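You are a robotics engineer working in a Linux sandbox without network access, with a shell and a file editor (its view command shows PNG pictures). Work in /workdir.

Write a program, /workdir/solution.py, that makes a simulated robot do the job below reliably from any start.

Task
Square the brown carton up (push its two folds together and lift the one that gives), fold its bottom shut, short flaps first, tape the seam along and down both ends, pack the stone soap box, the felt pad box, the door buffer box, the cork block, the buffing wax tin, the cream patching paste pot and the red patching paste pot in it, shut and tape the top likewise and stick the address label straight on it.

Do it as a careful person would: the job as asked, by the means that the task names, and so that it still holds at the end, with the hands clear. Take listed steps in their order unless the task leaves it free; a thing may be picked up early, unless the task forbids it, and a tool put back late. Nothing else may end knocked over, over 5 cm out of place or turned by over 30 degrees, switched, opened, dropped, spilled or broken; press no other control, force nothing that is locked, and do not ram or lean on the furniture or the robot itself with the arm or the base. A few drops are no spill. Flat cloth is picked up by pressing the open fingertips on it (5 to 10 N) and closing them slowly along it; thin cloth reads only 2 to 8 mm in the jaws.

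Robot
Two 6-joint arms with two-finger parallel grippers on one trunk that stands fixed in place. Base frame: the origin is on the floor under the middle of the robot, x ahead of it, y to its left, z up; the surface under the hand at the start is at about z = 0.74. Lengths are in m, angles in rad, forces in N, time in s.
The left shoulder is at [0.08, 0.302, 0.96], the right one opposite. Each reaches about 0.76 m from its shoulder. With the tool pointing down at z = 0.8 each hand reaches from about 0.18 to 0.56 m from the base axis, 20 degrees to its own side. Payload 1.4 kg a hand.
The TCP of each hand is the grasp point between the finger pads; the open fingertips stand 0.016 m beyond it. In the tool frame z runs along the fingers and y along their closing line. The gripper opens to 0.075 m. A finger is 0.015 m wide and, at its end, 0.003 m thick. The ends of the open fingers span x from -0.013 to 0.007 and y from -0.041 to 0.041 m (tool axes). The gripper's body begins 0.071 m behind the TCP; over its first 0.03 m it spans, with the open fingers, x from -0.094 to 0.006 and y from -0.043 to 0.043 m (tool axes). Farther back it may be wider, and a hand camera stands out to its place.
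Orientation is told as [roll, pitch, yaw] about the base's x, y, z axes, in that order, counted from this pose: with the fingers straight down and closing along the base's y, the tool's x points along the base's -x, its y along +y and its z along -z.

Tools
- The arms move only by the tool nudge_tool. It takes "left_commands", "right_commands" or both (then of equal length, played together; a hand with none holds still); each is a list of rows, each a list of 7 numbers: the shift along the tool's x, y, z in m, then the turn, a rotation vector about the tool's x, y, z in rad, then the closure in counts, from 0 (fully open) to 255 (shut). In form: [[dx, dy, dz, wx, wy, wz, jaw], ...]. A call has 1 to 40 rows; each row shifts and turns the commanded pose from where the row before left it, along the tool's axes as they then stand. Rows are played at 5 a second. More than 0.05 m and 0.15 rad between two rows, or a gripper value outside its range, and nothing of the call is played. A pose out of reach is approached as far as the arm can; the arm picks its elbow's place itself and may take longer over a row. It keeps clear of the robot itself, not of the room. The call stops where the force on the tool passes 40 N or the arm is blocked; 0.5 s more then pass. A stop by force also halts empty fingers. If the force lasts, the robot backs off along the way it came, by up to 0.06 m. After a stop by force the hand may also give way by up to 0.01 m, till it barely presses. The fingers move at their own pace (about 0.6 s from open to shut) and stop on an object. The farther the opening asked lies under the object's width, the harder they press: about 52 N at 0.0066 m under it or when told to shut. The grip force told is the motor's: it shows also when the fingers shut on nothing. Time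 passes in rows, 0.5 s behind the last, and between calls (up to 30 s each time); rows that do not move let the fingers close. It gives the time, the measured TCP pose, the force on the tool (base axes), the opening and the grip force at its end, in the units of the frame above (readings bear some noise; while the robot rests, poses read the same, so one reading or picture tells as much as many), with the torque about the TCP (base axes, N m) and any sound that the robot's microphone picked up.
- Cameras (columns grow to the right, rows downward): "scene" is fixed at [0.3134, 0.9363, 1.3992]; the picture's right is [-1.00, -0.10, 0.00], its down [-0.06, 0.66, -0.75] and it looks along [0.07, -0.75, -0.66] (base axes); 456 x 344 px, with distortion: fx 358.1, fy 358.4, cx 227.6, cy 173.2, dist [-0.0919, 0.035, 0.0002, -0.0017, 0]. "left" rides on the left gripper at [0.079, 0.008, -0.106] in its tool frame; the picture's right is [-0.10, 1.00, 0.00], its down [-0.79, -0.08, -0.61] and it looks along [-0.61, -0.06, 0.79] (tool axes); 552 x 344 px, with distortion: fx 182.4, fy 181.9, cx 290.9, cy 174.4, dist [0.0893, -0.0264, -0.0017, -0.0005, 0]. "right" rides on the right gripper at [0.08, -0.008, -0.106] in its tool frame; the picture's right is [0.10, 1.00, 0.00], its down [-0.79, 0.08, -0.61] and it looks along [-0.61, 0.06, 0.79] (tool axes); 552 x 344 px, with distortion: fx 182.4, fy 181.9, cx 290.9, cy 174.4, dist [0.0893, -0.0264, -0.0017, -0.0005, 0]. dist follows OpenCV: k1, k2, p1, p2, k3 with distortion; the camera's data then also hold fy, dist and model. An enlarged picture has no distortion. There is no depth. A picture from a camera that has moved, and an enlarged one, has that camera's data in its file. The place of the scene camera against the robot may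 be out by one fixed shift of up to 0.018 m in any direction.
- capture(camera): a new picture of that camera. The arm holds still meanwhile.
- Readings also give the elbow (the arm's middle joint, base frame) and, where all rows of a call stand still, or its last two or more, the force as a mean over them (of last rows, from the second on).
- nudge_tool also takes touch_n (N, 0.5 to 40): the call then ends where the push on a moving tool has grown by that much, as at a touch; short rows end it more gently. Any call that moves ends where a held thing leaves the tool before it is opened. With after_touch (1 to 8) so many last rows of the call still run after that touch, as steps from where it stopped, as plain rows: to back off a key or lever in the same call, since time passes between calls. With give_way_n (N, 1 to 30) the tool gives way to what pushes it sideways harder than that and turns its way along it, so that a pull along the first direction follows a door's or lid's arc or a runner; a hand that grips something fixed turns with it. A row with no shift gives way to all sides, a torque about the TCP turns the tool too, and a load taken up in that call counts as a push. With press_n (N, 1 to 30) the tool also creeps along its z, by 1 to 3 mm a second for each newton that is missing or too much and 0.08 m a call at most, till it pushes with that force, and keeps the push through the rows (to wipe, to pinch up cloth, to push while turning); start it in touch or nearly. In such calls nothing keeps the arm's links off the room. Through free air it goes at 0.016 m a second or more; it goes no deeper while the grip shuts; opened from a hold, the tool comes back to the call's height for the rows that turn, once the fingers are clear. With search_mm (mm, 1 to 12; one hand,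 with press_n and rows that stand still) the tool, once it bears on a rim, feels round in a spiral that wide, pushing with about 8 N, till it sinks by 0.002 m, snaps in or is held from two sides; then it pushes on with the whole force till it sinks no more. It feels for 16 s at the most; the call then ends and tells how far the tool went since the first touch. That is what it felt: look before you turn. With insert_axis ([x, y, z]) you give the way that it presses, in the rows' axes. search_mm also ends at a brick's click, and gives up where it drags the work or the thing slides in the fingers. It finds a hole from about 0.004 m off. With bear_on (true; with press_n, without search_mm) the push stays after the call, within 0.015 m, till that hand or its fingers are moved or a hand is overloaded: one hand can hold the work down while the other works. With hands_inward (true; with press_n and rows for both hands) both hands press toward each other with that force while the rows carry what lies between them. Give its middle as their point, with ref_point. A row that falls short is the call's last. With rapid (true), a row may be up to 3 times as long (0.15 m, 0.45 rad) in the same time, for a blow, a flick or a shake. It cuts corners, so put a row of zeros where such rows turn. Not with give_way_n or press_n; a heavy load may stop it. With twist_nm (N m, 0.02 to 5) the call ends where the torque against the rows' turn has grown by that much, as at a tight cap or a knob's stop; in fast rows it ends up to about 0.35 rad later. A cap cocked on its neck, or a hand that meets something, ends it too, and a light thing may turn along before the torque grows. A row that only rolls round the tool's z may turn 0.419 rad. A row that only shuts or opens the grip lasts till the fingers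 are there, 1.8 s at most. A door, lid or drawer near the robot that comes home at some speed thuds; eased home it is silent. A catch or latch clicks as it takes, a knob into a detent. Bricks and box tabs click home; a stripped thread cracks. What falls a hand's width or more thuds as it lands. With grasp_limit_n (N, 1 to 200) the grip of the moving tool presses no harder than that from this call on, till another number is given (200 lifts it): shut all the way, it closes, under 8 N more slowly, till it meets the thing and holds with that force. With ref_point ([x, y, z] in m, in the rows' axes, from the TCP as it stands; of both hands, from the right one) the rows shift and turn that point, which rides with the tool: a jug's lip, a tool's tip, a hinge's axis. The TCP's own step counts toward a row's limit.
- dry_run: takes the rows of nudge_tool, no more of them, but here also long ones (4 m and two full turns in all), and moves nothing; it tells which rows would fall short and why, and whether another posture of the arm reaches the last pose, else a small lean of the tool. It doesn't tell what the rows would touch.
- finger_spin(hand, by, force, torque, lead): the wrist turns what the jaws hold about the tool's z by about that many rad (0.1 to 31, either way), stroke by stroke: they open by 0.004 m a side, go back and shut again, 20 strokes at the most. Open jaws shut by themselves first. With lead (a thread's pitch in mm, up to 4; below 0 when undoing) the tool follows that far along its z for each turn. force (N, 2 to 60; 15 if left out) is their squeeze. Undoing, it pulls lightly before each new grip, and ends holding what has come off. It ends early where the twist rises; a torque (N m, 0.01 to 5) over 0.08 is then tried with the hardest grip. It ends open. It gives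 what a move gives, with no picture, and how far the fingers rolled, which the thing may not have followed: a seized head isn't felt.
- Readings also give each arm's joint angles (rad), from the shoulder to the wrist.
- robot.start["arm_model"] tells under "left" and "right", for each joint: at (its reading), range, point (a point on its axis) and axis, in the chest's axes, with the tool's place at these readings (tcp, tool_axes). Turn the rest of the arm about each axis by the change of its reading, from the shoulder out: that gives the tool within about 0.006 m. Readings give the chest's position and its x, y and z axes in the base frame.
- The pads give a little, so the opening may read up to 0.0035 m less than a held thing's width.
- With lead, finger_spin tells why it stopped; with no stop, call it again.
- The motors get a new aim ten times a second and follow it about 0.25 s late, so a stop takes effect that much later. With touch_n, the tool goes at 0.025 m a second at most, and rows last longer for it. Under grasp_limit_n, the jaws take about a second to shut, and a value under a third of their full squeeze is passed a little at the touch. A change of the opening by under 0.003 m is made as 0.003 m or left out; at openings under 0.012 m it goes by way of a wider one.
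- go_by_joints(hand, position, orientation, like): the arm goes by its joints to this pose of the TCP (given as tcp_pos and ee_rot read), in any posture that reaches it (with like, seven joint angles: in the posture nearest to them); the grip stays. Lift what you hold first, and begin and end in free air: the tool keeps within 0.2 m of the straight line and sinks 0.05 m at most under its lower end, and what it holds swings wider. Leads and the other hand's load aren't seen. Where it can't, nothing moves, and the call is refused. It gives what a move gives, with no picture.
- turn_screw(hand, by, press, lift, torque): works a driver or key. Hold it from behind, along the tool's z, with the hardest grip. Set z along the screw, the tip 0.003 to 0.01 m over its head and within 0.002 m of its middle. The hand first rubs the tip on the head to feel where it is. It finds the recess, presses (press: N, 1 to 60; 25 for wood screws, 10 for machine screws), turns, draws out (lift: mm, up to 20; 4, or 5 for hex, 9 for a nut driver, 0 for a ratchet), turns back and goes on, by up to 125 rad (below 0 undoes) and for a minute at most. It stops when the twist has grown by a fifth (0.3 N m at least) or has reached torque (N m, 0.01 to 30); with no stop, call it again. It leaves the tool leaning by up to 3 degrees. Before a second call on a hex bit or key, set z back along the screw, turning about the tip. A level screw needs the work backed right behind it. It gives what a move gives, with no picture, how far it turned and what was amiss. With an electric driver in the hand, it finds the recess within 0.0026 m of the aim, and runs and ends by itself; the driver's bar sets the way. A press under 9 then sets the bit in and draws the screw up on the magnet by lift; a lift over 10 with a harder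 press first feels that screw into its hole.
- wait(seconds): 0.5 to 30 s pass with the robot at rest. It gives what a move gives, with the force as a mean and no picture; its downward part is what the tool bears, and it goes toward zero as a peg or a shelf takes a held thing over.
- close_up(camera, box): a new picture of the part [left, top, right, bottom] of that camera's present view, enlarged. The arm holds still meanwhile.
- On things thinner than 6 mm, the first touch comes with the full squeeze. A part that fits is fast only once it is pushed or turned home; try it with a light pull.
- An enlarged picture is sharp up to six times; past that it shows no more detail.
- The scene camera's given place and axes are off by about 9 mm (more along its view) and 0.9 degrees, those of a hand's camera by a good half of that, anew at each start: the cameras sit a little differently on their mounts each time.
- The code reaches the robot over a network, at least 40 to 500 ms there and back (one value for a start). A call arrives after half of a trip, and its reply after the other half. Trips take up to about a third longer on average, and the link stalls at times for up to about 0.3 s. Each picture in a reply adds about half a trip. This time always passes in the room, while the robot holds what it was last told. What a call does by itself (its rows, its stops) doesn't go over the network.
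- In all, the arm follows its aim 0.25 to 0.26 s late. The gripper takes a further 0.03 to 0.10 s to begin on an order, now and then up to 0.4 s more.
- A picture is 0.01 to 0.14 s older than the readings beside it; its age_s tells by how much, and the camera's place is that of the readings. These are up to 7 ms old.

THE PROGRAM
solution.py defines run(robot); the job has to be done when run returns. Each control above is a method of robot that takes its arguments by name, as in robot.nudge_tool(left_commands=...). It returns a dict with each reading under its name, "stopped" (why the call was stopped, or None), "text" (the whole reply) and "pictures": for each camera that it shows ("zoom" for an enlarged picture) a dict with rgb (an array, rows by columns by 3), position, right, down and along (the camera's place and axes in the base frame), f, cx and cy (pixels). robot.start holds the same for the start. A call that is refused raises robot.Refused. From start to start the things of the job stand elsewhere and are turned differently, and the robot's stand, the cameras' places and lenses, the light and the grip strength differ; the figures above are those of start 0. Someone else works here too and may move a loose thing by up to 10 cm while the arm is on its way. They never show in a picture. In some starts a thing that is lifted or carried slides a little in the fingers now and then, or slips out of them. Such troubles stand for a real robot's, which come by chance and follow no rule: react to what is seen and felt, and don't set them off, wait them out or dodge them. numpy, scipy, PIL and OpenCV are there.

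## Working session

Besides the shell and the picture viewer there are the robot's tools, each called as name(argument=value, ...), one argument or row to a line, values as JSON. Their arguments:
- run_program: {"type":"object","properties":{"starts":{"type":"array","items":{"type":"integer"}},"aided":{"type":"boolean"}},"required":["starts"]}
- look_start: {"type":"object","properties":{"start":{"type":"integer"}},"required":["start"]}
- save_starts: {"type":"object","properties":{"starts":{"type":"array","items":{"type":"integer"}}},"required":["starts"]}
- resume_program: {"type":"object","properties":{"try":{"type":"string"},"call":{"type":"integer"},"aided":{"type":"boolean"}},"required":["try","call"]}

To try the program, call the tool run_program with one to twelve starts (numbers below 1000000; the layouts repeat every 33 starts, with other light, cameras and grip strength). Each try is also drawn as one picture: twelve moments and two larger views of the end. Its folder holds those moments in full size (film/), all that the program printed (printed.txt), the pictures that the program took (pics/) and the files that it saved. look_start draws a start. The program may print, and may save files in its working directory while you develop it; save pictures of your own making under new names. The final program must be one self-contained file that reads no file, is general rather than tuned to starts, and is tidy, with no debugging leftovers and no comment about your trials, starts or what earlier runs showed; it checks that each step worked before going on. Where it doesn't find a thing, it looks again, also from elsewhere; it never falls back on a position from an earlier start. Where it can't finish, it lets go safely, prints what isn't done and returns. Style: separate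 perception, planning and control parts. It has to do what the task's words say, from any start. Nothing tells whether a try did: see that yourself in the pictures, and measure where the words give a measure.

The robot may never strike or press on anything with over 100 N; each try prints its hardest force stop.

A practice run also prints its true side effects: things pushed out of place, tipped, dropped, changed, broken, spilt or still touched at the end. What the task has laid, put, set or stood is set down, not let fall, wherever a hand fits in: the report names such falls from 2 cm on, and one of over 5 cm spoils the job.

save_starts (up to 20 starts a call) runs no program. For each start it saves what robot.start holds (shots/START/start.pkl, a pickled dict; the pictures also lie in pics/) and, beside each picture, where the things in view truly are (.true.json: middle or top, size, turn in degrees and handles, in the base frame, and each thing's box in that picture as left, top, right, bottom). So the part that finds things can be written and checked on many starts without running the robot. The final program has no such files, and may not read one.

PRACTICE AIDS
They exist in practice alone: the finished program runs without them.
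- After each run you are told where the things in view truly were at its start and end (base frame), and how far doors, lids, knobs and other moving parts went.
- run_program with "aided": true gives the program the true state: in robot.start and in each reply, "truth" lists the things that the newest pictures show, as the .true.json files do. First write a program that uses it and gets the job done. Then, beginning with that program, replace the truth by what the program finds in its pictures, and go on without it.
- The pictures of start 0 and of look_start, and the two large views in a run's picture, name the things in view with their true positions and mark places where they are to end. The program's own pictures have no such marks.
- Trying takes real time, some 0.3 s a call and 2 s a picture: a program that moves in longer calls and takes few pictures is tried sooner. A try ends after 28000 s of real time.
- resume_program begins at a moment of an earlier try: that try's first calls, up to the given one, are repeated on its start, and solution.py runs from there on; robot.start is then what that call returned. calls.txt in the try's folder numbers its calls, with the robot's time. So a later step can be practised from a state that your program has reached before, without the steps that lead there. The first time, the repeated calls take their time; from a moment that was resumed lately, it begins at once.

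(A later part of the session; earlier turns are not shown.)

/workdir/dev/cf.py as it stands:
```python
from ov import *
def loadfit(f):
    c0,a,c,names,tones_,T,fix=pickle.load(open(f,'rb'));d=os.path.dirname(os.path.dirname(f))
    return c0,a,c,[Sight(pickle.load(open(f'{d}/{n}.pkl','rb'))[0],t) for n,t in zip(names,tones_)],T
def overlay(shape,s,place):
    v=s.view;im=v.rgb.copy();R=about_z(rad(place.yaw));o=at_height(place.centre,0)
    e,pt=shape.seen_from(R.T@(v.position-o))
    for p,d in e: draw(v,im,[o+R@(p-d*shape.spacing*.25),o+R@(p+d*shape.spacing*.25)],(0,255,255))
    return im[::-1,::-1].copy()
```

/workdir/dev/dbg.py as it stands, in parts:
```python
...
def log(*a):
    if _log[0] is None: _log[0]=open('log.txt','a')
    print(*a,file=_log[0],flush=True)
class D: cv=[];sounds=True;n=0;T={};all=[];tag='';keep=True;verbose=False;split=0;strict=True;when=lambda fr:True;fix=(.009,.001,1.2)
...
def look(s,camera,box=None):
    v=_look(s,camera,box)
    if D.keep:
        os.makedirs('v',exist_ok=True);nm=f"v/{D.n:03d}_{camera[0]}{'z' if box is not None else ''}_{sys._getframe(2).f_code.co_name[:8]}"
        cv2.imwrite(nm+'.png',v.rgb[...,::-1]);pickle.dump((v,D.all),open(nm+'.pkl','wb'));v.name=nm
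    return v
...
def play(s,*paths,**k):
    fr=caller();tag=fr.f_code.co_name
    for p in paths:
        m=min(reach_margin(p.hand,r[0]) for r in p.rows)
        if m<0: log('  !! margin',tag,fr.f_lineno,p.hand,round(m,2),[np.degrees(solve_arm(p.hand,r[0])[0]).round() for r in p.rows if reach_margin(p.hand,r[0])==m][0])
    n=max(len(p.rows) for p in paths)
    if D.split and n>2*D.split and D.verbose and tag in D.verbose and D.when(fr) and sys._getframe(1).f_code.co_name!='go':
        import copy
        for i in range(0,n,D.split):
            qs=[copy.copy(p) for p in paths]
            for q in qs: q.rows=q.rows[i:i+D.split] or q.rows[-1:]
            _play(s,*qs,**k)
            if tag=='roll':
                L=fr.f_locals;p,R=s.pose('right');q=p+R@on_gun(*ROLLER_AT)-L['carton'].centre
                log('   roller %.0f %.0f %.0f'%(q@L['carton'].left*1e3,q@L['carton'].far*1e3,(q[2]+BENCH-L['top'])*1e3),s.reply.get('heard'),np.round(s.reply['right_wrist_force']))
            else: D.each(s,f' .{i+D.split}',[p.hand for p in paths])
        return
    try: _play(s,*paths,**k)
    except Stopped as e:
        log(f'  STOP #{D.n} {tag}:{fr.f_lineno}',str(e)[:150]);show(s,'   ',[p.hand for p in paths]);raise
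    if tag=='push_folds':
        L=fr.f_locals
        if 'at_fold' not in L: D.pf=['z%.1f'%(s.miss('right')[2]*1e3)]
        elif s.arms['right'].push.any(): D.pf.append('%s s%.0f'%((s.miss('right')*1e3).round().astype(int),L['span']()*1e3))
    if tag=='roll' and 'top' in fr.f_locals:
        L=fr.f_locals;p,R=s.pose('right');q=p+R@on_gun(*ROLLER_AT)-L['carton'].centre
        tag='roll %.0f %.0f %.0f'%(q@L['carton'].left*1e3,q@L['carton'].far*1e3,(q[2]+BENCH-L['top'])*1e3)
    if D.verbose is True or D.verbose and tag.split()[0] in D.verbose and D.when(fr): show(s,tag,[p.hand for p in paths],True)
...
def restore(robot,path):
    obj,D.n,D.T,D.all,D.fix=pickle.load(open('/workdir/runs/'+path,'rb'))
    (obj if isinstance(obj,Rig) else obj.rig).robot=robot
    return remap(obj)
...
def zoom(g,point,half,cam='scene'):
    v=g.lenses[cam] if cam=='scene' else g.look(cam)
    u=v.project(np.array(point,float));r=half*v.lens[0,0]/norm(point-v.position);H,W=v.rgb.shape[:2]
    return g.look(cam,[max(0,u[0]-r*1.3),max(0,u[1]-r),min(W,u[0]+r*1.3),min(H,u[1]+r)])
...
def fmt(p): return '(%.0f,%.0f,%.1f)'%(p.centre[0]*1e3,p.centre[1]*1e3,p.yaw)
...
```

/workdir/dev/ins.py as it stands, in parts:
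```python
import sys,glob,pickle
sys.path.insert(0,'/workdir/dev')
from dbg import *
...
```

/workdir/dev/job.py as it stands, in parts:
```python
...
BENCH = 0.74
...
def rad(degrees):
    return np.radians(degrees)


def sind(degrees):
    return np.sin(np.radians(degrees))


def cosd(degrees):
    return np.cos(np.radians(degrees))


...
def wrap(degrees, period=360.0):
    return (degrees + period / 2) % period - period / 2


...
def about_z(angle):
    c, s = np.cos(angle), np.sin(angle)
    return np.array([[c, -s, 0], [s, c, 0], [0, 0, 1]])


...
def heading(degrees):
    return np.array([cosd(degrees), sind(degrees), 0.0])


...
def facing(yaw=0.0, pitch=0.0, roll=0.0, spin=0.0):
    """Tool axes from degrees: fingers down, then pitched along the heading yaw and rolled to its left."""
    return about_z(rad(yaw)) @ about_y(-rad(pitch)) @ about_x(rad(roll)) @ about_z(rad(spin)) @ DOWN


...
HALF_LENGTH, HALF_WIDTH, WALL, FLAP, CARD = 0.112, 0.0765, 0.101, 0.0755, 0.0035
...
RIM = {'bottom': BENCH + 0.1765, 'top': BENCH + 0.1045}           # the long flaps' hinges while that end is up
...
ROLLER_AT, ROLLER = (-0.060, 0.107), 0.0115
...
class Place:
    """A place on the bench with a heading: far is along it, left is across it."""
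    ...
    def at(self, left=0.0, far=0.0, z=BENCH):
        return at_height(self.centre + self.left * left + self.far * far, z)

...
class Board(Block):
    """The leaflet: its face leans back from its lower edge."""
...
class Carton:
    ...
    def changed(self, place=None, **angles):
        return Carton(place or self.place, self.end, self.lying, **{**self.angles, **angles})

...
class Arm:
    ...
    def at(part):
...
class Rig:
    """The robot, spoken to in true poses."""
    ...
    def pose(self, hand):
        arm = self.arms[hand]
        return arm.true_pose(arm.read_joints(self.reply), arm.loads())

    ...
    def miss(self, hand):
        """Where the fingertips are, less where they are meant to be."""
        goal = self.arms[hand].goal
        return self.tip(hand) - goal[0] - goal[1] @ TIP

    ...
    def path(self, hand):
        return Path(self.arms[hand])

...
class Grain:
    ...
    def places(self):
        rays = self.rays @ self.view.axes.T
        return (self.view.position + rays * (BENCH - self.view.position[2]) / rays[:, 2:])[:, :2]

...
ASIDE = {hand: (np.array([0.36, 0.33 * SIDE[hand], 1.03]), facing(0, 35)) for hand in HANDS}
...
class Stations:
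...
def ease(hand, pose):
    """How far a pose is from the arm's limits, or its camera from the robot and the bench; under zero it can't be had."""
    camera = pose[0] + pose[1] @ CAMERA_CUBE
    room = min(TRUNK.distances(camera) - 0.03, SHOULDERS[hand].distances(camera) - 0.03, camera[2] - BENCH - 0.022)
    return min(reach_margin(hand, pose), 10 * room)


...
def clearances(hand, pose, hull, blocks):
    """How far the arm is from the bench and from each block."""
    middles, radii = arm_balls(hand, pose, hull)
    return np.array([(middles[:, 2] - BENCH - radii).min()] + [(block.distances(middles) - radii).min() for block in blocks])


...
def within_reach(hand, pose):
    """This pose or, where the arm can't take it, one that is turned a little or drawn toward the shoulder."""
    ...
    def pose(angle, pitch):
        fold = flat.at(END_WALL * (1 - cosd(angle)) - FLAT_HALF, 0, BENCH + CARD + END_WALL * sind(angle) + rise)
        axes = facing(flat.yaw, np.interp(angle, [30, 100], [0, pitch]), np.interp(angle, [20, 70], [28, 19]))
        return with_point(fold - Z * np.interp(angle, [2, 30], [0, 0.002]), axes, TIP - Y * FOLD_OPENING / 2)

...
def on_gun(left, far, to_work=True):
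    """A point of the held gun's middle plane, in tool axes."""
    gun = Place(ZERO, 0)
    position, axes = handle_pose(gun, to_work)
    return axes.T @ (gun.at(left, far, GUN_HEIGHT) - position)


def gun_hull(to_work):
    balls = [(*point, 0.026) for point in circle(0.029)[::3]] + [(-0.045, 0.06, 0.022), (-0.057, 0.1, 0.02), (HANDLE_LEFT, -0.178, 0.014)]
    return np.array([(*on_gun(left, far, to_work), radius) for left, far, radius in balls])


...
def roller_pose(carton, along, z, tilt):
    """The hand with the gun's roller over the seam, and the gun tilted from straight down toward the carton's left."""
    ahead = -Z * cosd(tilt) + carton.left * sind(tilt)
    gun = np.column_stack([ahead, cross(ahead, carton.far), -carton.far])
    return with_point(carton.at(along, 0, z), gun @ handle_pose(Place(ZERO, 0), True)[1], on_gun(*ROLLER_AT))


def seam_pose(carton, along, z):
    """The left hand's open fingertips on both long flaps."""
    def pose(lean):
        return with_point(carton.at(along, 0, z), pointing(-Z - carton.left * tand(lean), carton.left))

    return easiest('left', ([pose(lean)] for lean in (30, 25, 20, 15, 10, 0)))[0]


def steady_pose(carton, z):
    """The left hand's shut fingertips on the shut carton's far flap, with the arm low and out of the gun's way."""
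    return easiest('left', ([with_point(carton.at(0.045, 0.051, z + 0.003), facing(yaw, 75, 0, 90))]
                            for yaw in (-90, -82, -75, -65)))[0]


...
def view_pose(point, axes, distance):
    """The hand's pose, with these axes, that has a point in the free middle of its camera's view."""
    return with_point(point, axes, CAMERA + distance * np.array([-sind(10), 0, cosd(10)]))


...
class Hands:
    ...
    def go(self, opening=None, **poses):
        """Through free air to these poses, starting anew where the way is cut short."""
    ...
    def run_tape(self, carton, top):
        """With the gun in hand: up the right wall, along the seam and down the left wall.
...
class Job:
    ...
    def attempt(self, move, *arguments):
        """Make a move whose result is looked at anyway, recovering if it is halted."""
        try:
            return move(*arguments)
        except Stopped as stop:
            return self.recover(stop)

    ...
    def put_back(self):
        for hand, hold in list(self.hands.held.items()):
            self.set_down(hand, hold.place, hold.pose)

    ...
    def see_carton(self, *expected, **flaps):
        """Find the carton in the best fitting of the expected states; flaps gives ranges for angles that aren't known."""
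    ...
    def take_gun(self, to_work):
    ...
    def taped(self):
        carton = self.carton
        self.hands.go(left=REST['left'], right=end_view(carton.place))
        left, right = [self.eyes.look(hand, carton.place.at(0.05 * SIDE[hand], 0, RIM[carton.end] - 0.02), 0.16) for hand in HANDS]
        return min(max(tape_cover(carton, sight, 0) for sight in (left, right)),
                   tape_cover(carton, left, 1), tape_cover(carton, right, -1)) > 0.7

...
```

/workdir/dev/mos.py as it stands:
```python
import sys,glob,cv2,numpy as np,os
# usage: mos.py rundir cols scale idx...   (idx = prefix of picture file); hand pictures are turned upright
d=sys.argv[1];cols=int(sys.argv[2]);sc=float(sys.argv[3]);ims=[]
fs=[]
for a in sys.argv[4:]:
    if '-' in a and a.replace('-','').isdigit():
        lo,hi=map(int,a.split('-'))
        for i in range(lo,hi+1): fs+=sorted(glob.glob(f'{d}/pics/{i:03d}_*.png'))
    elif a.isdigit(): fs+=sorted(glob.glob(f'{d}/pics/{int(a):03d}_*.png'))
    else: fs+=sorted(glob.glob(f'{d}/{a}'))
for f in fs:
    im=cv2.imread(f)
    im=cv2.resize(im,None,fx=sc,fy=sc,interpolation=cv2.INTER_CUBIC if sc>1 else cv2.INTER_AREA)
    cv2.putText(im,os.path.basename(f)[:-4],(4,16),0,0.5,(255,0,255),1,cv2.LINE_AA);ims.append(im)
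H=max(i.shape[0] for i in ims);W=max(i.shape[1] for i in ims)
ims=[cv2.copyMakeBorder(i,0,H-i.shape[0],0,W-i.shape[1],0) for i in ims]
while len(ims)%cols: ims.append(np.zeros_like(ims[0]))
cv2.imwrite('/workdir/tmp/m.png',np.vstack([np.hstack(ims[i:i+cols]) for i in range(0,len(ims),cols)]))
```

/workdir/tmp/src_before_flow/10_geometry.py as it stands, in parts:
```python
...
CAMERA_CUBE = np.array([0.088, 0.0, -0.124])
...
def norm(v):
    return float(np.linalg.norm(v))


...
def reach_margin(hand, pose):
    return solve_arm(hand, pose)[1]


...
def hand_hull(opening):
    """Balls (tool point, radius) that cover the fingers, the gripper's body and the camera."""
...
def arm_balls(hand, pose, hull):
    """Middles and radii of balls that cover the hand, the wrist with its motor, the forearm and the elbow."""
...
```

View /workdir/tmp/m.png

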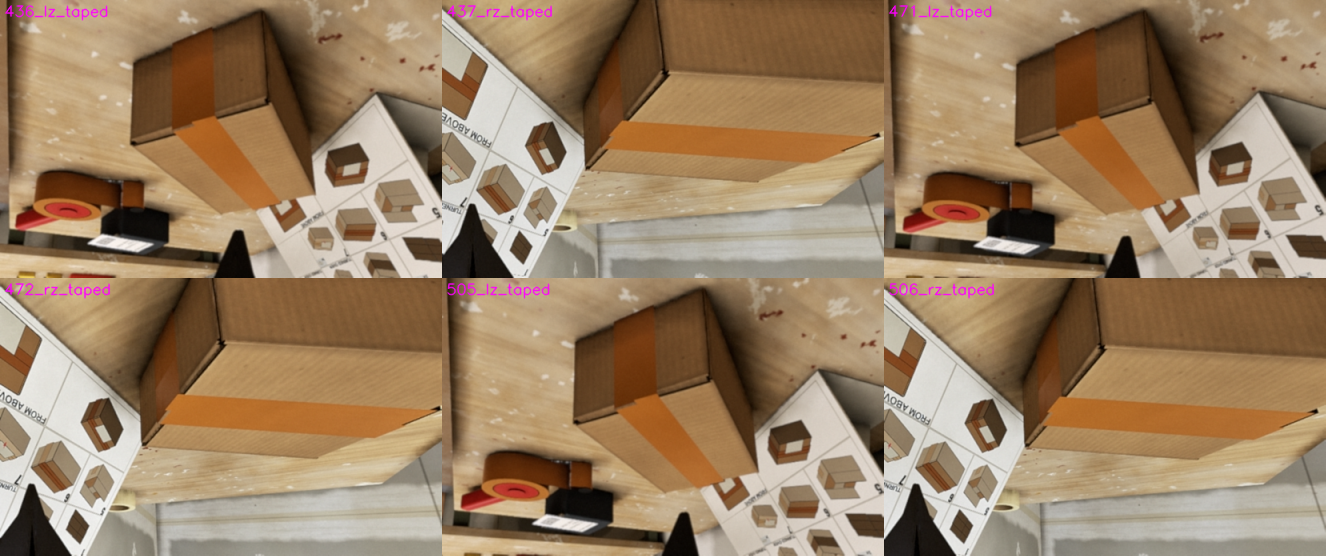

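```bash
cd /workdir; cat >> dev/dbg.py <<'E'
def gun_truth(c):
    T={t['name']:t for t in D.all}
    if 'red tape gun' not in T or 'brown carton' not in T: return '?'
    g,t=T['red tape gun'],T['brown carton'];a=c.yaw+wrap(t['yaw']+90-c.yaw,180);far=heading(a);left=heading(a+90)
    mid=np.array(t['centre']);sg=np.sign((about_z(rad(D.fix[2]))@mid+[D.fix[0],D.fix[1],0]-c.centre)@far);mid=mid-sg*.0765*far
    top=t['centre'][2]+.0505+.0035
    f=lambda p:np.array([(p-mid)@left,p[2]-top]);C,H=f(np.array(g['centre'])),f(np.array(g['handles'][0]))
    d=C-H;tilt=np.degrees(np.arctan2(d[0],-d[1]));o=[]
    for s in (1,-1):
        tl=tilt+s*19.2;ah=np.array([sind(tl),-cosd(tl)]);lf=np.array([cosd(tl),sind(tl)])*-s
        o.append((tl,(C+.140*ah-.052*lf)*1e3))
    return ' | '.join('tilt %.1f roller %.0f %.0f'%(tl,*r) for tl,r in o)+' across %.0f'%((np.array(g['centre'])-mid)@far*1e3)
def tape_trace():
    p=Rig.play
    def each(s,*paths,**k):
        fr=sys._getframe(1);r=p(s,*paths,**k)
        if fr.f_code.co_name=='roll':
            L=fr.f_locals;pos,R=s.pose('right');q=pos+R@on_gun(*ROLLER_AT)-L['carton'].centre
            if D.tape_look and gun_truth(L['carton'])=='?': kp=D.keep;D.keep=False;s.look('scene');D.keep=kp
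            log(f'#{D.n} aim %.0f %.0f p%.0f d%.0f'%(L['stations'][-1][0]*1e3,L['stations'][-1][1]*1e3,*L['stations'][-1][3:]),'read %.0f %.0f %.0f'%(q@L['carton'].left*1e3,(q[2]+BENCH-L['top'])*1e3,q@L['carton'].far*1e3),gun_truth(L['carton']))
        return r
    Rig.play=each
D.tape_look=True
E
cat > solution.py <<'E'
import sys; sys.path.insert(0,'/workdir/dev')
from dbg import *
def run(robot):
    j=restore(robot,'102_start78/ck_04.pkl');tape_trace()
    for i in range(2):
        j.hands.go(left=ASIDE['left']);j.take_gun(True);c=j.carton
        for _ in range(2):
            try: j.hands.run_tape(c.place,RIM['bottom']+CARD/2);break
            except Stopped: pass
        j.put_back();j.see_carton(c.changed(far=90,near=90));j.taped()
E
sed -n '/^def tape_cover/,$p' src/40_eyes.py; grep -n 'def colours' -A8 src/40_eyes.py; grep -n '^def tones' -A8 src/40_eyes.py; cat dev/t_cv.py; ls runs/*/v/cover_*.pk | wc -l
```

```text
def tape_cover(carton, sight, side):
    """The part that is taped of the seam (side 0), or of the strip down the left (1) or the right end (-1).

    The tape is a deeper orange than the card beside it, whatever the light."""
    top = RIM[carton.end] + CARD
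    if side:
        line = [(side * (HALF_LENGTH + CARD), top - down) for down in np.linspace(0.012, 0.036, 7)]
    else:
        line = [(left, top) for left in np.linspace(-0.1, 0.1, 21)]
    points = np.array([[carton.place.at(left, far, z) for far in (-0.055, -0.008, 0.008, 0.055)] for left, z in line])
    depth = sight.view.sample(points, sight.colours()[..., 1:].sum(2))
    seen = sight.view.sample(points, sight.clear).all(1)
    return float(np.mean((depth[:, 1:3].min(1) - depth[:, [0, 3]].mean(1) > 0.15)[seen])) if seen.mean() > 0.5 else 0.0


class Eyes:
    """The hand cameras, and the bench's colour as each of them sees it."""

    def __init__(self, rig, views):
        self.rig = rig
        self.bench_tones = {hand: bench_tone([view for view in views if view.camera == hand]) for hand in HANDS}

    def sight_of(self, view):
        return Sight(view, self.bench_tones[view.camera])

    def look(self, hand, middle=None, radius=0.0):
        """A new picture, or one enlarged on a ball."""
        if middle is None:
            return self.sight_of(self.rig.look(hand))
        view = self.rig.placed(self.rig.lenses[hand])
        pixels = view.project(middle + radius * np.vstack([view.axes.T[:2], -view.axes.T[:2]]))
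        size = np.array(view.rgb.shape[1::-1])
        return self.sight_of(self.rig.look(hand, [*np.clip(pixels.min(0), 0, size - 80), *np.clip(pixels.max(0), 80, size)]))

61:    def colours(self, blur=1.0):
62-        red, green, blue = cv2.split(tones(self.view, blur) - self.bench_tone)
63-        return np.dstack([green, red - green, green - blue])
64-
65-    def likeness(self, colour):
66-        """For each pixel, from 0 to 255, how like this colour it is. A channel near its top may truly be brighter."""
67-        if colour not in self.likenesses:
68-            middle, spread = np.float32(COLOURS[colour])
69-            off = (self.colours(2.5 if colour == 'cork' else 1.0) - middle) / spread
20:def tones(view, blur):
21-    return np.log(cv2.GaussianBlur(view.rgb.astype(np.float32), (0, 0), blur) + 10)
22-
23-
24-class Sight:
25-    """A hand picture made ready for matching: its edges by direction, its colours, and what the robot hides of it."""
26-
27-    def __init__(self, view, bench_tone):
28-        self.view, self.bench_tone = view, bench_tone
from cf import *
import glob
ims=[]
for f in sys.argv[1:]:
    f=glob.glob('../runs/'+f)[0];d=os.path.dirname(os.path.dirname(f))
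    c,names,ts=pickle.load(open(f,'rb'));S=[Sight(pickle.load(open(f'{d}/{n}.pkl','rb'))[0],t) for n,t in zip(names,ts)]
    print(tape_cover(c,S))
    ims.append(np.hstack([cv2.resize(x,(380,330)) for s in S for x in (overlay(carton_shape(c),s,c.place),np.dstack([s.likeness('orange')]*3)[::-1,::-1])]))
cv2.imwrite('../tmp/m.png',np.vstack(ims)[...,::-1])
52
```

resume_program(
  try="102_start78",
  call=150,
  aided=true,
)

```text
start 78: the program crashed; ended at 434 s after 51 calls; force stops 0; side effects: none; picture: runs/104_start78/film.png
truly, at the start (base frame, m): stone soap box middle [0.381, 0.304, 0.754], turned 113.0 degrees; brown carton inside top [0.44, 0.105, 0.818], turned -90.0 degrees; felt pad box middle [0.67, 0.384, 0.756], turned -21.0 degrees; door buffer box middle [0.581, 0.364, 0.752], turned -88.0 degrees; cork block middle [0.559, 0.467, 0.753], turned -127.0 degrees; buffing wax tin middle [0.385, 0.49, 0.755], turned 10.0 degrees; patching paste pot middle [0.721, 0.248, 0.76], turned 94.0 degrees; patching paste pot middle [0.505, 0.318, 0.76], turned -22.0 degrees; address label middle [0.56, -0.415, 0.815], turned -90.0 degrees; brown carton back bottom flap middle [0.396, -0.045, 0.751], turned to 0.0 degrees (shut 90.0, open 0.0); brown carton front bottom flap middle [0.396, 0.105, 0.742], turned to 0.0 degrees (shut 90.0, open 0.0); brown carton left bottom flap middle [0.4, 0.14, 0.748], turned to 0.0 degrees (shut 90.0, open 0.0); brown carton back wall middle [0.485, -0.045, 0.751], turned to 178.0 degrees (shut 90.0, open 0.0); brown carton left wall middle [0.485, 0.14, 0.748], turned to 2.0 degrees (shut 90.0, open 0.0); brown carton back top flap middle [0.574, -0.045, 0.751], turned to 0.0 degrees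 (shut 90.0, open 0.0); brown carton front top flap middle [0.574, 0.105, 0.742], turned to 0.0 degrees (shut 90.0, open 0.0)
truly, at the end (base frame, m): brown carton middle [0.403, -0.089, 0.866], turned -40.0 degrees; stone soap box middle [0.381, 0.304, 0.754], turned 113.0 degrees; brown carton inside top [0.452, -0.03, 0.911], turned -40.0 degrees; felt pad box middle [0.67, 0.384, 0.756], turned -21.0 degrees; door buffer box middle [0.581, 0.364, 0.752], turned -88.0 degrees; cork block middle [0.559, 0.467, 0.753], turned -127.0 degrees; buffing wax tin middle [0.385, 0.49, 0.755], turned 10.0 degrees; patching paste pot middle [0.657, 0.321, 0.76], turned 92.0 degrees; patching paste pot middle [0.505, 0.318, 0.76], turned -22.0 degrees; address label middle [0.56, -0.415, 0.815], turned -90.0 degrees; red tape gun middle [0.479, -0.435, 0.769], turned 87.0 degrees; label feeder middle [0.586, -0.415, 0.777], turned -90.0 degrees; brown carton left wall middle [0.37, 0.04, 0.866], turned to 87.5 degrees (shut 90.0, open 0.0); brown carton left bottom flap middle [0.398, 0.014, 0.912], turned to 92.2 degrees (shut 90.0, open 0.0); brown carton back bottom flap middle [0.482, -0.005, 0.917], turned to 90.4 degrees (shut 90.0, open 0.0); brown carton back wall middle [0.507, 0.024, 0.866], turned to 92.5 degrees (shut 90.0, open 0.0)
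truly, parts that move: brown carton back bottom flap turns from 90 (shut) to 0 (open) degrees: 0 at the start, 0 to 90.4 on the way, 90.4 at the end; brown carton front bottom flap turns from 90 (shut) to 0 (open) degrees: 0 at the start, 0 to 90.4 on the way, 90.2 at the end; brown carton left bottom flap turns from 90 (shut) to 0 (open) degrees: 0 at the start, 0 to 92.2 on the way, 92.2 at the end; brown carton back wall turns from 90 (shut) to 0 (open) degrees: 178 at the start, 92.5 to 178 on the way, 92.5 at the end; brown carton left wall turns from 90 (shut) to 0 (open) degrees: 2 at the start, 2 to 87.5 on the way, 87.5 at the end; brown carton back top flap turns from 90 (shut) to 0 (open) degrees: 0 at the start, 0 to 0 on the way, 0 at the end; brown carton front top flap turns from 90 (shut) to 0 (open) degrees: 0 at the start, 0 to 0.6 on the way, 0.6 at the end; brown carton right bottom flap turns from 90 (shut) to 0 (open) degrees: 93.3 at the start, 93.2 to 93.3 on the way, 93.2 at the end
Traceback (most recent call last):
  File "solution.py", line 10, in run
    j.put_back();j.see_carton(c.changed(far=90,near=90));j.taped()
    ~~~~~~~~~~^^
  File "/workdir/dev/job.py", line 2212, in put_back
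    self.set_down(hand, hold.place, hold.pose)
    ~~~~~~~~~~~~~^^^^^^^^^^^^^^^^^^^^^^^^^^^^^
  File "/workdir/dev/job.py", line 2217, in set_down
    self.hands.set_down(hand, pose)
    ~~~~~~~~~~~~~~~~~~~^^^^^^^^^^^^
  File "/workdir/dev/job.py", line 1844, in set_down
    self.go(**{hand: hover(hand, pose)})
    ~~~~~~~^^^^^^^^^^^^^^^^^^^^^^^^^^^^^
  File "/workdir/dev/job.py", line 1832, in go
    return self.rig.play(*[self.travel(hand, pose, opening) for hand, pose in poses.items()])
           ~~~~~~~~~~~~~^^^^^^^^^^^^^^^^^^^^^^^^^^^^^^^^^^^^^^^^^^^^^^^^^^^^^^^^^^^^^^^^^^^^^
  File "/workdir/dev/dbg.py", line 259, in each
    fr=sys._getframe(1);r=p(s,*paths,**k)
                          ~^^^^^^^^^^^^^^
  File "/workdir/dev/dbg.py", line 52, in play
    try: _play(s,*paths,**k)
         ~~~~~^^^^^^^^^^^^^^
  File "/workdir/dev/job.py", line 627, in play
    raise Dropped(hand)
job.Dropped: what the right hand held has left it
```

```bash
cd /workdir; cut -c1-170 runs/104_start78/log.txt
```

```text
#153 still gun 0.96/v0.82 (366,-401,70.4) d3,-0 z0
#157 lift gun True w22
  STOP #161 run_tape:2083 stopped in row 2 (right hand): the arm was blocked; the commanded pose is now the measured one
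#161 t=338     R[580,-151,1042] e[0,0,0] F[-1,0,-1] w22 bbf=52 fbf=52 lbf=92 rbf=93 |[389,-92,866] y-40 t90
#167 aim -125 -55 p6 d0 read -122 -54 1 tilt 7.6 roller -109 -40 | tilt -30.8 roller -296 -2 across 4
#168 aim -122 -4 p0 d0 read -121 -1 -0 tilt 7.6 roller -102 14 | tilt -30.8 roller -289 52 across 1
#169 aim -99 12 p0 d8 read -99 7 -4 tilt 8.5 roller -77 22 | tilt -29.9 roller -264 57 across -1
#170 aim -30 7 p1 d10 read -43 9 1 tilt 4.9 roller -26 20 | tilt -33.5 roller -210 67 across 2
    #172 heard rip, snap
#172 aim 95 9 p0 d8 read 79 8 1 tilt -45.8 roller 97 -1 | tilt -84.2 roller 16 172 across 8
#173 aim 114 8 p0 d6 read 95 8 -0 tilt -45.8 roller 115 -1 | tilt -84.2 roller 34 172 across 7
#174 aim 132 -12 p0 d1 read 121 -22 2 tilt -44.0 roller 144 -34 | tilt -82.4 roller 58 136 across 11
#175 aim 130 -12 p-6 d1 read 116 -22 1 tilt -44.0 roller 143 -34 | tilt -82.4 roller 58 136 across 10
#176 aim 116 -58 p-6 d1 read 114 -61 12 tilt -42.2 roller 145 -73 | tilt -80.6 roller 54 95 across 15
#177 aim 126 -58 p0 d0 read 118 -58 12 tilt -42.4 roller 145 -69 | tilt -80.8 roller 54 98 across 15
#187 t=403 see<run bottom  (437,-30,47.9) l92 r92 f90 n90 0.59/e0.56/v0.97 err(-3,-2,2.1) lbf=92 rbf=93 |[390, -92, 866] y-40 t90
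#190 cover [0.0, 0.44, 0.0, 1.0]
#193 still gun 1.00/v0.81 (373,-400,69.4) d7,-1 z0
#198 lift gun True w22
  STOP #199 run_tape:2080 what the right hand held has left it
#199 t=424     R[444,-403,927] e[0,0,0] F[-1,0,0] w0 lbf=92 rbf=93 |[390,-92,866] y-40 t90
  STOP #200 run_tape:2080 what the right hand held has left it
#200 t=429     R[627,-194,1169] e[2,1,28] F[9,-1,4] w0 lbf=92 rbf=93 |[390,-92,866] y-40 t90
  STOP #201 set_down:1844 what the right hand held has left it
#201 t=434     R[372,-480,810] e[4,10,10] F[-4,3,1] w0 lbf=92 |[390,-92,866] y-40 t90
```

```bash
cd /workdir; sed -i 's/s\*19.2/s*10.7/; s/for s in (1,-1):\n        tl/for s in (1,):\n        tl/' dev/dbg.py; python3 - <<'E'
s=open('/workdir/dev/dbg.py').read().replace("for s in (1,-1):\n        tl","for s in (1,):\n        tl");open('/workdir/dev/dbg.py','w').write(s)
E
cat > solution.py <<'E'
import sys; sys.path.insert(0,'/workdir/dev')
from dbg import *
def run(robot):
    j=restore(robot,'102_start78/ck_04.pkl');tape_trace()
    g=j.places['gun'];j.hands.go(0,left=ASIDE['left'],right=within_reach('right',view_pose(g.at(-.03,.08),facing(g.yaw,15),.22)))
    zoom(j.rig,g.at(-.03,.08,BENCH+.03),.06,'right')
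    j.take_gun(True);c=j.carton
    D.verbose=('roll',);D.split=2;D.when=lambda fr:fr.f_locals['stations'][-1][0]>-0.05
    def each(s,*a): pass
    import dbg
    old=dbg.log
    def lg(*a):
        if a and str(a[0]).startswith('   roller'):
            a=(*a,gun_truth(c.place),'L',(j.rig.miss('left')*1e3).round())
        old(*a)
    dbg.log=lg
    for _ in range(2):
        try: j.hands.run_tape(c.place,RIM['bottom']+CARD/2);break
        except Stopped: pass
    j.attempt(j.put_back);j.see_carton(c.changed(far=90,near=90));j.taped()
E
sed -i "s/if D.split and n>2\*D.split and D.verbose and tag in D.verbose and D.when(fr) and sys._getframe(1).f_code.co_name!='go':/if D.split and n>2*D.split and D.verbose and tag in D.verbose and D.when(fr) and sys._getframe(1).f_code.co_name!='go':/" dev/dbg.py; python3 dev/mos.py runs/104_start78 2 1 'v/18[9]*.png' 'v/190*.png'
```

```text
(no output)
```

resume_program(
  try="102_start78",
  call=150,
  aided=true,
)

```text
start 78: the program ran to its end; ended at 423 s after 65 calls; force stops 0; side effects: none; picture: runs/105_start78/film.png
truly, at the start (base frame, m): stone soap box middle [0.381, 0.304, 0.754], turned 113.0 degrees; brown carton inside top [0.44, 0.105, 0.818], turned -90.0 degrees; felt pad box middle [0.67, 0.384, 0.756], turned -21.0 degrees; door buffer box middle [0.581, 0.364, 0.752], turned -88.0 degrees; cork block middle [0.559, 0.467, 0.753], turned -127.0 degrees; buffing wax tin middle [0.385, 0.49, 0.755], turned 10.0 degrees; patching paste pot middle [0.721, 0.248, 0.76], turned 94.0 degrees; patching paste pot middle [0.505, 0.318, 0.76], turned -22.0 degrees; address label middle [0.56, -0.415, 0.815], turned -90.0 degrees; brown carton back bottom flap middle [0.396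, -0.045, 0.751], turned to 0.0 degrees (shut 90.0, open 0.0); brown carton front bottom flap middle [0.396, 0.105, 0.742], turned to 0.0 degrees (shut 90.0, open 0.0); brown carton left bottom flap middle [0.4, 0.14, 0.748], turned to 0.0 degrees (shut 90.0, open 0.0); brown carton back wall middle [0.485, -0.045, 0.751], turned to 178.0 degrees (shut 90.0, open 0.0); brown carton left wall middle [0.485, 0.14, 0.748], turned to 2.0 degrees (shut 90.0, open 0.0); brown carton back top flap middle [0.574, -0.045, 0.751], turned to 0.0 degrees (shut 90.0, open 0.0); brown carton front top flap middle [0.574, 0.105, 0.742], turned to 0.0 degrees (shut 90.0, open 0.0)
truly, at the end (base frame, m): brown carton middle [0.403, -0.089, 0.866], turned -40.0 degrees; stone soap box middle [0.381, 0.304, 0.754], turned 113.0 degrees; brown carton inside top [0.452, -0.03, 0.911], turned -40.0 degrees; felt pad box middle [0.67, 0.384, 0.756], turned -21.0 degrees; door buffer box middle [0.581, 0.364, 0.752], turned -88.0 degrees; cork block middle [0.559, 0.467, 0.753], turned -127.0 degrees; buffing wax tin middle [0.385, 0.49, 0.755], turned 10.0 degrees; patching paste pot middle [0.657, 0.321, 0.76], turned 92.0 degrees; patching paste pot middle [0.505, 0.318, 0.76], turned -22.0 degrees; address label middle [0.56, -0.415, 0.815], turned -90.0 degrees; brown carton right wall middle [0.54, -0.104, 0.866], turned to 87.5 degrees (shut 90.0, open 0.0); brown carton right bottom flap middle [0.512, -0.079, 0.911], turned to 93.2 degrees (shut 90.0, open 0.0); brown carton left wall middle [0.37, 0.04, 0.866], turned to 87.5 degrees (shut 90.0, open 0.0); brown carton left bottom flap middle [0.398, 0.015, 0.912], turned to 92.2 degrees (shut 90.0, open 0.0); label feeder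 middle [0.586, -0.415, 0.777], turned -90.0 degrees; brown carton right top flap middle [0.54, -0.105, 0.782], turned to -0.0 degrees (shut 90.0, open 0.0)
truly, parts that move: brown carton back bottom flap turns from 90 (shut) to 0 (open) degrees: 0 at the start, 0 to 90.4 on the way, 90.4 at the end; brown carton front bottom flap turns from 90 (shut) to 0 (open) degrees: 0 at the start, 0 to 90.4 on the way, 90.3 at the end; brown carton left bottom flap turns from 90 (shut) to 0 (open) degrees: 0 at the start, 0 to 92.2 on the way, 92.2 at the end; brown carton back wall turns from 90 (shut) to 0 (open) degrees: 178 at the start, 92.5 to 178 on the way, 92.5 at the end; brown carton left wall turns from 90 (shut) to 0 (open) degrees: 2 at the start, 2 to 87.5 on the way, 87.5 at the end; brown carton back top flap turns from 90 (shut) to 0 (open) degrees: 0 at the start, 0 to 0 on the way, 0 at the end; brown carton front top flap turns from 90 (shut) to 0 (open) degrees: 0 at the start, 0 to 0.5 on the way, 0.3 at the end; brown carton right bottom flap turns from 90 (shut) to 0 (open) degrees: 93.3 at the start, 93.2 to 93.3 on the way, 93.2 at the end
```

```bash
cd /workdir; cut -c1-150 runs/105_start78/log.txt; cp tmp/m.png tmp/m0.png; python3 dev/mos.py runs/105_start78 3 1 'v/15*_rz*.png' 'v/*taped.png'; python3 -c "
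import cv2,numpy as np
a=cv2.imread('tmp/m.png');b=cv2.imread('tmp/m0.png');b=np.pad(b,((0,0),(0,a.shape[1]-b.shape[1]),(0,0)));cv2.imwrite('tmp/m.png',np.vstack([a,b]))"
```

```text
#155 still gun 0.95/v0.82 (366,-402,70.4) d2,-0 z0
#158 lift gun True w22
#164 aim -125 -55 p6 d0 read -122 -52 2 tilt -0.2 roller -127 -46 across 4
#165 aim -122 -4 p0 d0 read -120 -1 2 tilt -0.2 roller -122 7 across 5
#166 aim -98 12 p0 d8 read -95 7 -2 tilt 0.3 roller -95 12 across 2
   roller -83 -3 7 rip [ 7. -1.  6.] tilt -0.0 roller -83 12 across 1 L [ 2. -4. 11.]
   roller -68 -1 8 rip [ 5. -1.  7.] tilt -0.0 roller -68 12 across 2 L [ 1. -4. 11.]
   roller -56 -0 8 None [7. 0. 7.] tilt -0.0 roller -56 12 across 2 L [ 2. -3. 11.]
   roller -43 0 8 rip [6. 0. 7.] tilt -0.0 roller -42 12 across 3 L [ 2. -3. 11.]
   roller -29 0 8 rip [ 5. -0.  7.] tilt -0.6 roller -30 12 across 3 L [ 2. -3. 11.]
#171 aim -30 7 p1 d10 read -29 8 0 tilt -0.6 roller -30 12 across 3
   roller -18 -1 8 None [ 5. -0.  7.] tilt -2.2 roller -17 12 across 2 L [ 5. -3.  2.]
   roller -11 -2 8 rip [4. 0. 8.] tilt -4.6 roller -10 12 across 1 L [ 5. -3.  2.]
   roller -5 -1 9 None [ 5. -0.  7.] tilt -7.1 roller -5 12 across 1 L [ 5. -3.  2.]
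   roller 2 -1 8 None [5. 0. 7.] tilt -9.5 roller 2 11 across 1 L [ 5. -3.  2.]
   roller 7 -0 9 rip [4. 0. 7.] tilt -12.1 roller 8 11 across 2 L [ 5. -3.  3.]
   roller 16 0 9 None [5. 1. 7.] tilt -14.9 roller 13 11 across 3 L [ 5. -3.  3.]
   roller 24 -1 8 rip [5. 1. 6.] tilt -16.3 roller 23 11 across 3 L [ 5. -3.  3.]
   roller 31 -1 9 None [5. 2. 5.] tilt -18.7 roller 31 11 across 3 L [ 5. -3.  3.]
   roller 36 -2 9 None [3. 2. 6.] tilt -21.9 roller 36 11 across 2 L [ 5. -3.  3.]
   roller 41 -1 8 None [4. 1. 7.] tilt -25.1 roller 40 11 across 3 L [ 5. -3.  2.]
   roller 47 -1 8 rip [ 2. -1.  6.] tilt -27.9 roller 47 11 across 2 L [ 5. -3.  2.]
   roller 54 -1 7 None [0. 0. 6.] tilt -31.1 roller 53 11 across 2 L [ 5. -3.  3.]
   roller 60 -0 8 rip [ 1. -0.  7.] tilt -33.5 roller 60 11 across 3 L [ 5. -3.  3.]
   roller 68 -0 8 None [ 2. -2.  6.] tilt -36.5 roller 67 10 across 3 L [ 5. -2.  3.]
   roller 73 -0 8 None [ 0. -1.  5.] tilt -39.5 roller 73 10 across 3 L [ 5. -2.  3.]
   roller 80 -0 7 rip [ 1. -2.  5.] tilt -42.4 roller 79 11 across 3 L [ 5. -2.  3.]
   roller 87 -1 8 None [-0. -6.  2.] tilt -45.7 roller 87 10 across 3 L [ 5. -2.  3.]
   roller 95 -1 9 rip [ 0. -6.  2.] tilt -48.3 roller 94 10 across 4 L [ 5. -2.  3.]
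   roller 100 -2 9 None [ 0. -6.  2.] tilt -49.1 roller 101 9 across 3 L [ 5. -2.  3.]
#191 aim 95 8 p0 d8 read 100 9 -2 tilt -49.1 roller 101 9 across 3
#192 t=382 roll 128 -14 -24 R[254,130,1050] e[-8,2,-29] F[0,-2,-3] w22 lbf=92 |[390,-92,866] y-40 t90
#192 aim 114 9 p0 d6 read 128 -24 -14 tilt -46.8 roller 133 -27 across 2
   roller 121 -6 -8 None [ 1. -0. -7.] tilt -49.1 roller 126 -9 across 7 L [ 5. -2.  3.]
   roller 127 -5 1 None [ 0. -4. -7.] tilt -49.8 roller 130 2 across 4 L [ 5. -2.  3.]
   roller 134 -2 3 None [1. 0. 0.] tilt -48.3 roller 139 4 across 4 L [ 5. -2.  3.]
   roller 134 -3 -13 None [ 1. -1.  0.] tilt -48.9 roller 138 -12 across 5 L [ 5. -2.  3.]
#196 aim 132 -11 p0 d1 read 134 -13 -3 tilt -48.9 roller 138 -12 across 5
#197 t=388 roll 117 -11 -10 R[254,130,1055] e[5,-9,-3] F[-1,5,-3] w22 lbf=92 |[390,-91,866] y-40 t90
#197 aim 130 -11 p-6 d1 read 117 -10 -11 tilt -51.0 roller 125 -12 across 1
   roller 116 -10 -20 rip [-5.  4.  0.] tilt -50.5 roller 125 -21 across 2 L [ 5. -2.  3.]
   roller 116 -8 -34 rip [-6.  3.  0.] tilt -50.3 roller 126 -34 across 3 L [ 5. -2.  3.]
   roller 116 -6 -47 rip [-6.  3. -1.] tilt -49.6 roller 127 -48 across 4 L [ 5. -2.  3.]
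   roller 116 -4 -54 None [-6.  3. -0.] tilt -49.6 roller 126 -55 across 6 L [ 6. -2.  3.]
#201 aim 117 -58 p-6 d1 read 116 -54 -4 tilt -49.6 roller 126 -55 across 6
#202 t=394 roll 129 1 -52 R[250,137,1017] e[-2,1,6] F[1,-8,-4] w22 lbf=92 |[390,-91,866] y-40 t90
#202 aim 127 -58 p0 d0 read 129 -52 1 tilt -48.9 roller 134 -53 across 7
    #203 heard snap
#212 t=419 see<run bottom  (438,-33,48.9) l92 r92 f90 n90 0.57/e0.55/v0.98 err(-1,-0,1.0) lbf=92 rbf=93 |[390, -92, 866] y-40 t90
#215 cover [0.0, 1.0, 1.0, 1.0]
```

View /workdir/tmp/m.png

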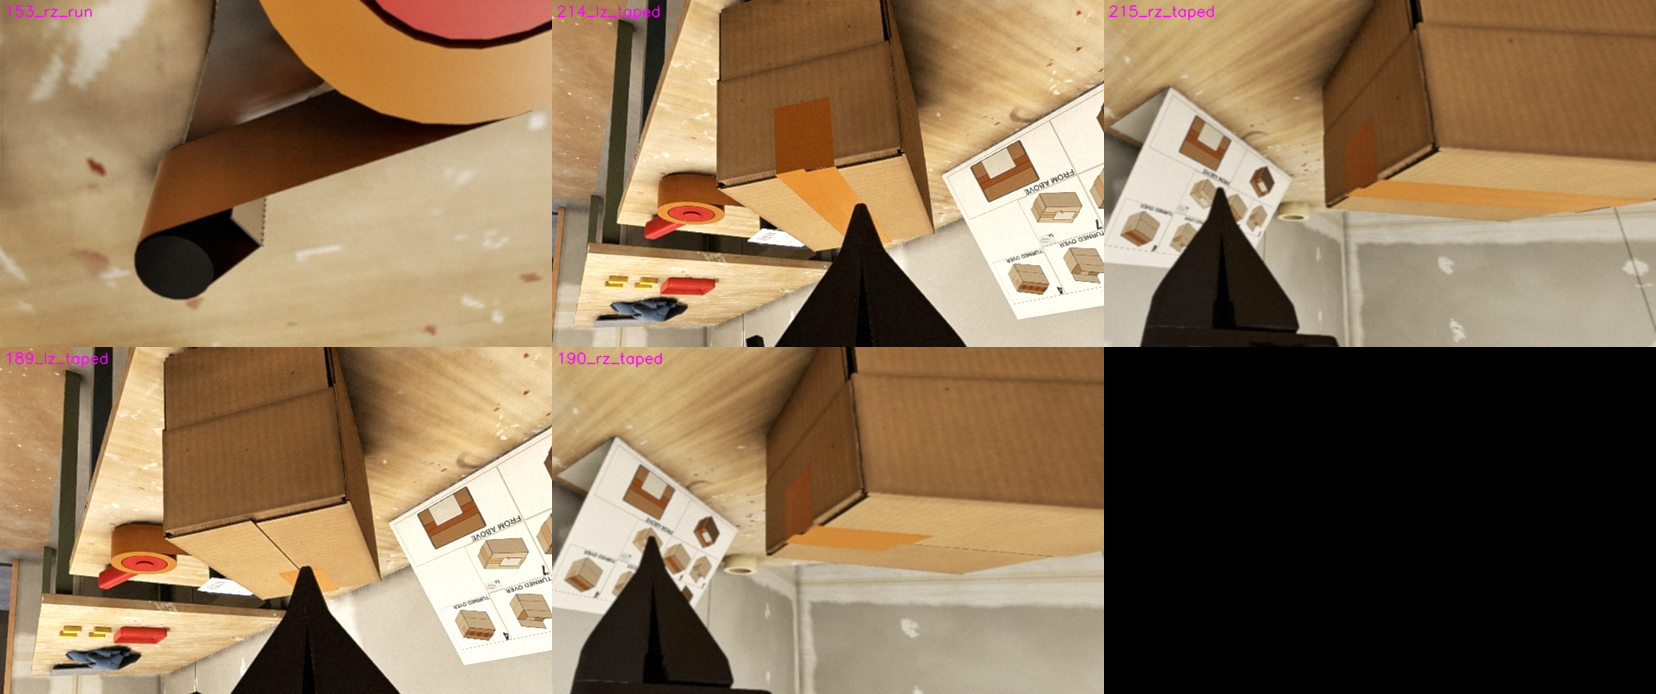

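```bash
cd /workdir/dev; grep -n 'CAMERA_CUBE\|^def hand_hull' -A0 ../src/*.py; sed -n '/^def hand_hull/,$p' ../src/10_geometry.py; cat > t2.py <<'E'
from dbg import *
board=Board(Place((0.595,0.0),0))
for c in (Place((0.437,-0.03),52),Place((0.445,-0.03),52),Place((0.445,-0.03),44),Place((0.445,-0.03),36),Place((0.455,-0.03),36),Place((0.455,-0.07),36),Place((0.455,-0.07),28)):
  for end in ('bottom','top'):
    top=RIM[end];o=[]
    for tilt in (-49,-54,-58):
        ps=[roller_pose(c,a,top+h,tilt) for a,h in ((.09,.012),(.125,.012),(.135,-.055),(.115,-.055))]
        o.append('%d:%.2f/%.2f'%(tilt,min(ease('right',p) for p in ps),min(reach_margin('right',p) for p in ps)))
    p=ps[2];cam=p[0]+p[1]@CAMERA_CUBE
    hull=np.vstack([hand_hull(.022),gun_hull(True)])
    b=min(clearances('right',roller_pose(c,a,top+h,t),hull,[board])[1] for a,h,t in ((-.155,-.055,0),(-.2,.035,5)))
    st=steady_pose(c,top);m1,r1=arm_balls('left',st,hand_hull(0));gap=9
    for a,h,t in ((-.03,.012,0),(.03,.012,-18),(.06,.012,-38),(.09,.012,-58),(.125,.012,-58),(.125,-.055,-58)):
        m2,r2=arm_balls('right',roller_pose(c,a,top+h,t),hull);gap=min(gap,(np.linalg.norm(m1[:,None]-m2,axis=-1)-r1[:,None]-r2).min())
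    print(fmt(c),end,*o,'cam',cam.round(3),'board %.3f'%b,'steady %.2f seam %.2f gap %.3f'%(ease('left',st),ease('left',seam_pose(c,.07,top+.07)),gap))
E
python3 t2.py
```

```text
../src/10_geometry.py:17:CAMERA_CUBE = np.array([0.088, 0.0, -0.124])
--
../src/10_geometry.py:182:def hand_hull(opening):
--
../src/10_geometry.py:184:    balls = [(*CAMERA_CUBE, 0.02), (0.045, 0, -0.11, 0.01), (-0.045, 0, -0.125, 0.042)]
--
../src/50_planning.py:60:    camera = pose[0] + pose[1] @ CAMERA_CUBE
def hand_hull(opening):
    """Balls (tool point, radius) that cover the fingers, the gripper's body and the camera."""
    balls = [(*CAMERA_CUBE, 0.02), (0.045, 0, -0.11, 0.01), (-0.045, 0, -0.125, 0.042)]
    half = opening / 2
    for side in (-1, 1):
        balls += [(0, side * (half + 0.002), 0.011, 0.005), (-0.008, side * (half + 0.004), -0.012, 0.01),
                  (-0.03, side * (half + 0.004), -0.025, 0.01), (-0.008, side * (half + 0.01), -0.045, 0.014),
                  (-0.05, side * (half + 0.01), -0.047, 0.014), (-0.078, side * (half + 0.014), -0.066, 0.014),
                  (-0.008, side * (half + 0.014), -0.07, 0.014), (-0.008, side * 0.03, -0.08, 0.014),
                  (-0.082, side * 0.03, -0.08, 0.014)]
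    return np.array(balls)


def arm_balls(hand, pose, hull):
    """Middles and radii of balls that cover the hand, the wrist with its motor, the forearm and the elbow."""
    pivots, joint_axes, _ = chain(hand, solve_arm(hand, pose)[0])
    elbow, wrist, centre = pivots[2:5]
    crook = wrist + turned(joint_axes[1] * FORE_RISE) @ unit(elbow - wrist) * 0.245
    links = [centre, centre + joint_axes[4] * SIDE[hand] * 0.06, wrist, (2 * wrist + crook) / 3, (wrist + 2 * crook) / 3,
             crook, elbow]
    return (np.vstack([pose[0] + hull[:, :3] @ pose[1].T, links]),
            np.append(hull[:, 3], [0.045, 0.04, 0.045, 0.045, 0.045, 0.055, 0.055]))


(437,-30,52.0) bottom -49:0.50/0.75 -54:0.41/0.72 -58:0.33/0.65 cam [0.177 0.003 0.957] board 0.023 steady 0.30 seam 0.66 gap 0.033
(437,-30,52.0) top -49:0.10/0.47 -54:0.03/0.41 -58:-0.03/0.35 cam [0.177 0.003 0.885] board -0.005 steady 0.30 seam 0.94 gap 0.033
(445,-30,52.0) bottom -49:0.55/0.76 -54:0.45/0.72 -58:0.37/0.65 cam [0.185 0.003 0.957] board 0.016 steady 0.29 seam 0.66 gap 0.033
(445,-30,52.0) top -49:0.18/0.47 -54:0.11/0.40 -58:0.05/0.35 cam [0.185 0.003 0.885] board -0.012 steady 0.29 seam 0.94 gap 0.033
(445,-30,44.0) bottom -49:0.58/0.76 -54:0.49/0.71 -58:0.41/0.68 cam [0.193 0.039 0.957] board 0.045 steady 0.29 seam 0.65 gap 0.013
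(445,-30,44.0) top -49:0.24/0.58 -54:0.17/0.53 -58:0.13/0.49 cam [0.193 0.039 0.885] board 0.015 steady 0.29 seam 0.93 gap 0.032
(445,-30,36.0) bottom -49:0.65/0.65 -54:0.56/0.61 -58:0.49/0.58 cam [0.205 0.074 0.957] board 0.072 steady 0.29 seam 0.63 gap -0.016
(445,-30,36.0) top -49:0.34/0.65 -54:0.29/0.61 -58:0.25/0.58 cam [0.205 0.074 0.885] board 0.041 steady 0.29 seam 0.91 gap 0.014
(455,-30,36.0) bottom -49:0.67/0.67 -54:0.63/0.63 -58:0.56/0.60 cam [0.215 0.074 0.957] board 0.062 steady 0.29 seam 0.61 gap -0.022
(455,-30,36.0) top -49:0.44/0.67 -54:0.39/0.63 -58:0.35/0.60 cam [0.215 0.074 0.885] board 0.031 steady 0.29 seam 0.90 gap 0.014
(455,-70,36.0) bottom -49:0.69/0.69 -54:0.63/0.65 -58:0.56/0.62 cam [0.215 0.034 0.957] board 0.073 steady 0.34 seam 0.58 gap -0.015
(455,-70,36.0) top -49:0.44/0.61 -54:0.39/0.56 -58:0.35/0.52 cam [0.215 0.034 0.885] board 0.047 steady 0.34 seam 0.87 gap 0.014
(455,-70,28.0) bottom -49:0.59/0.59 -54:0.55/0.55 -58:0.53/0.53 cam [0.232 0.066 0.957] board 0.096 steady 0.34 seam 0.54 gap -0.023
(455,-70,28.0) top -49:0.59/0.59 -54:0.55/0.55 -58:0.52/0.53 cam [0.232 0.066 0.885] board 0.065 steady 0.34 seam 0.82 gap -0.009
```

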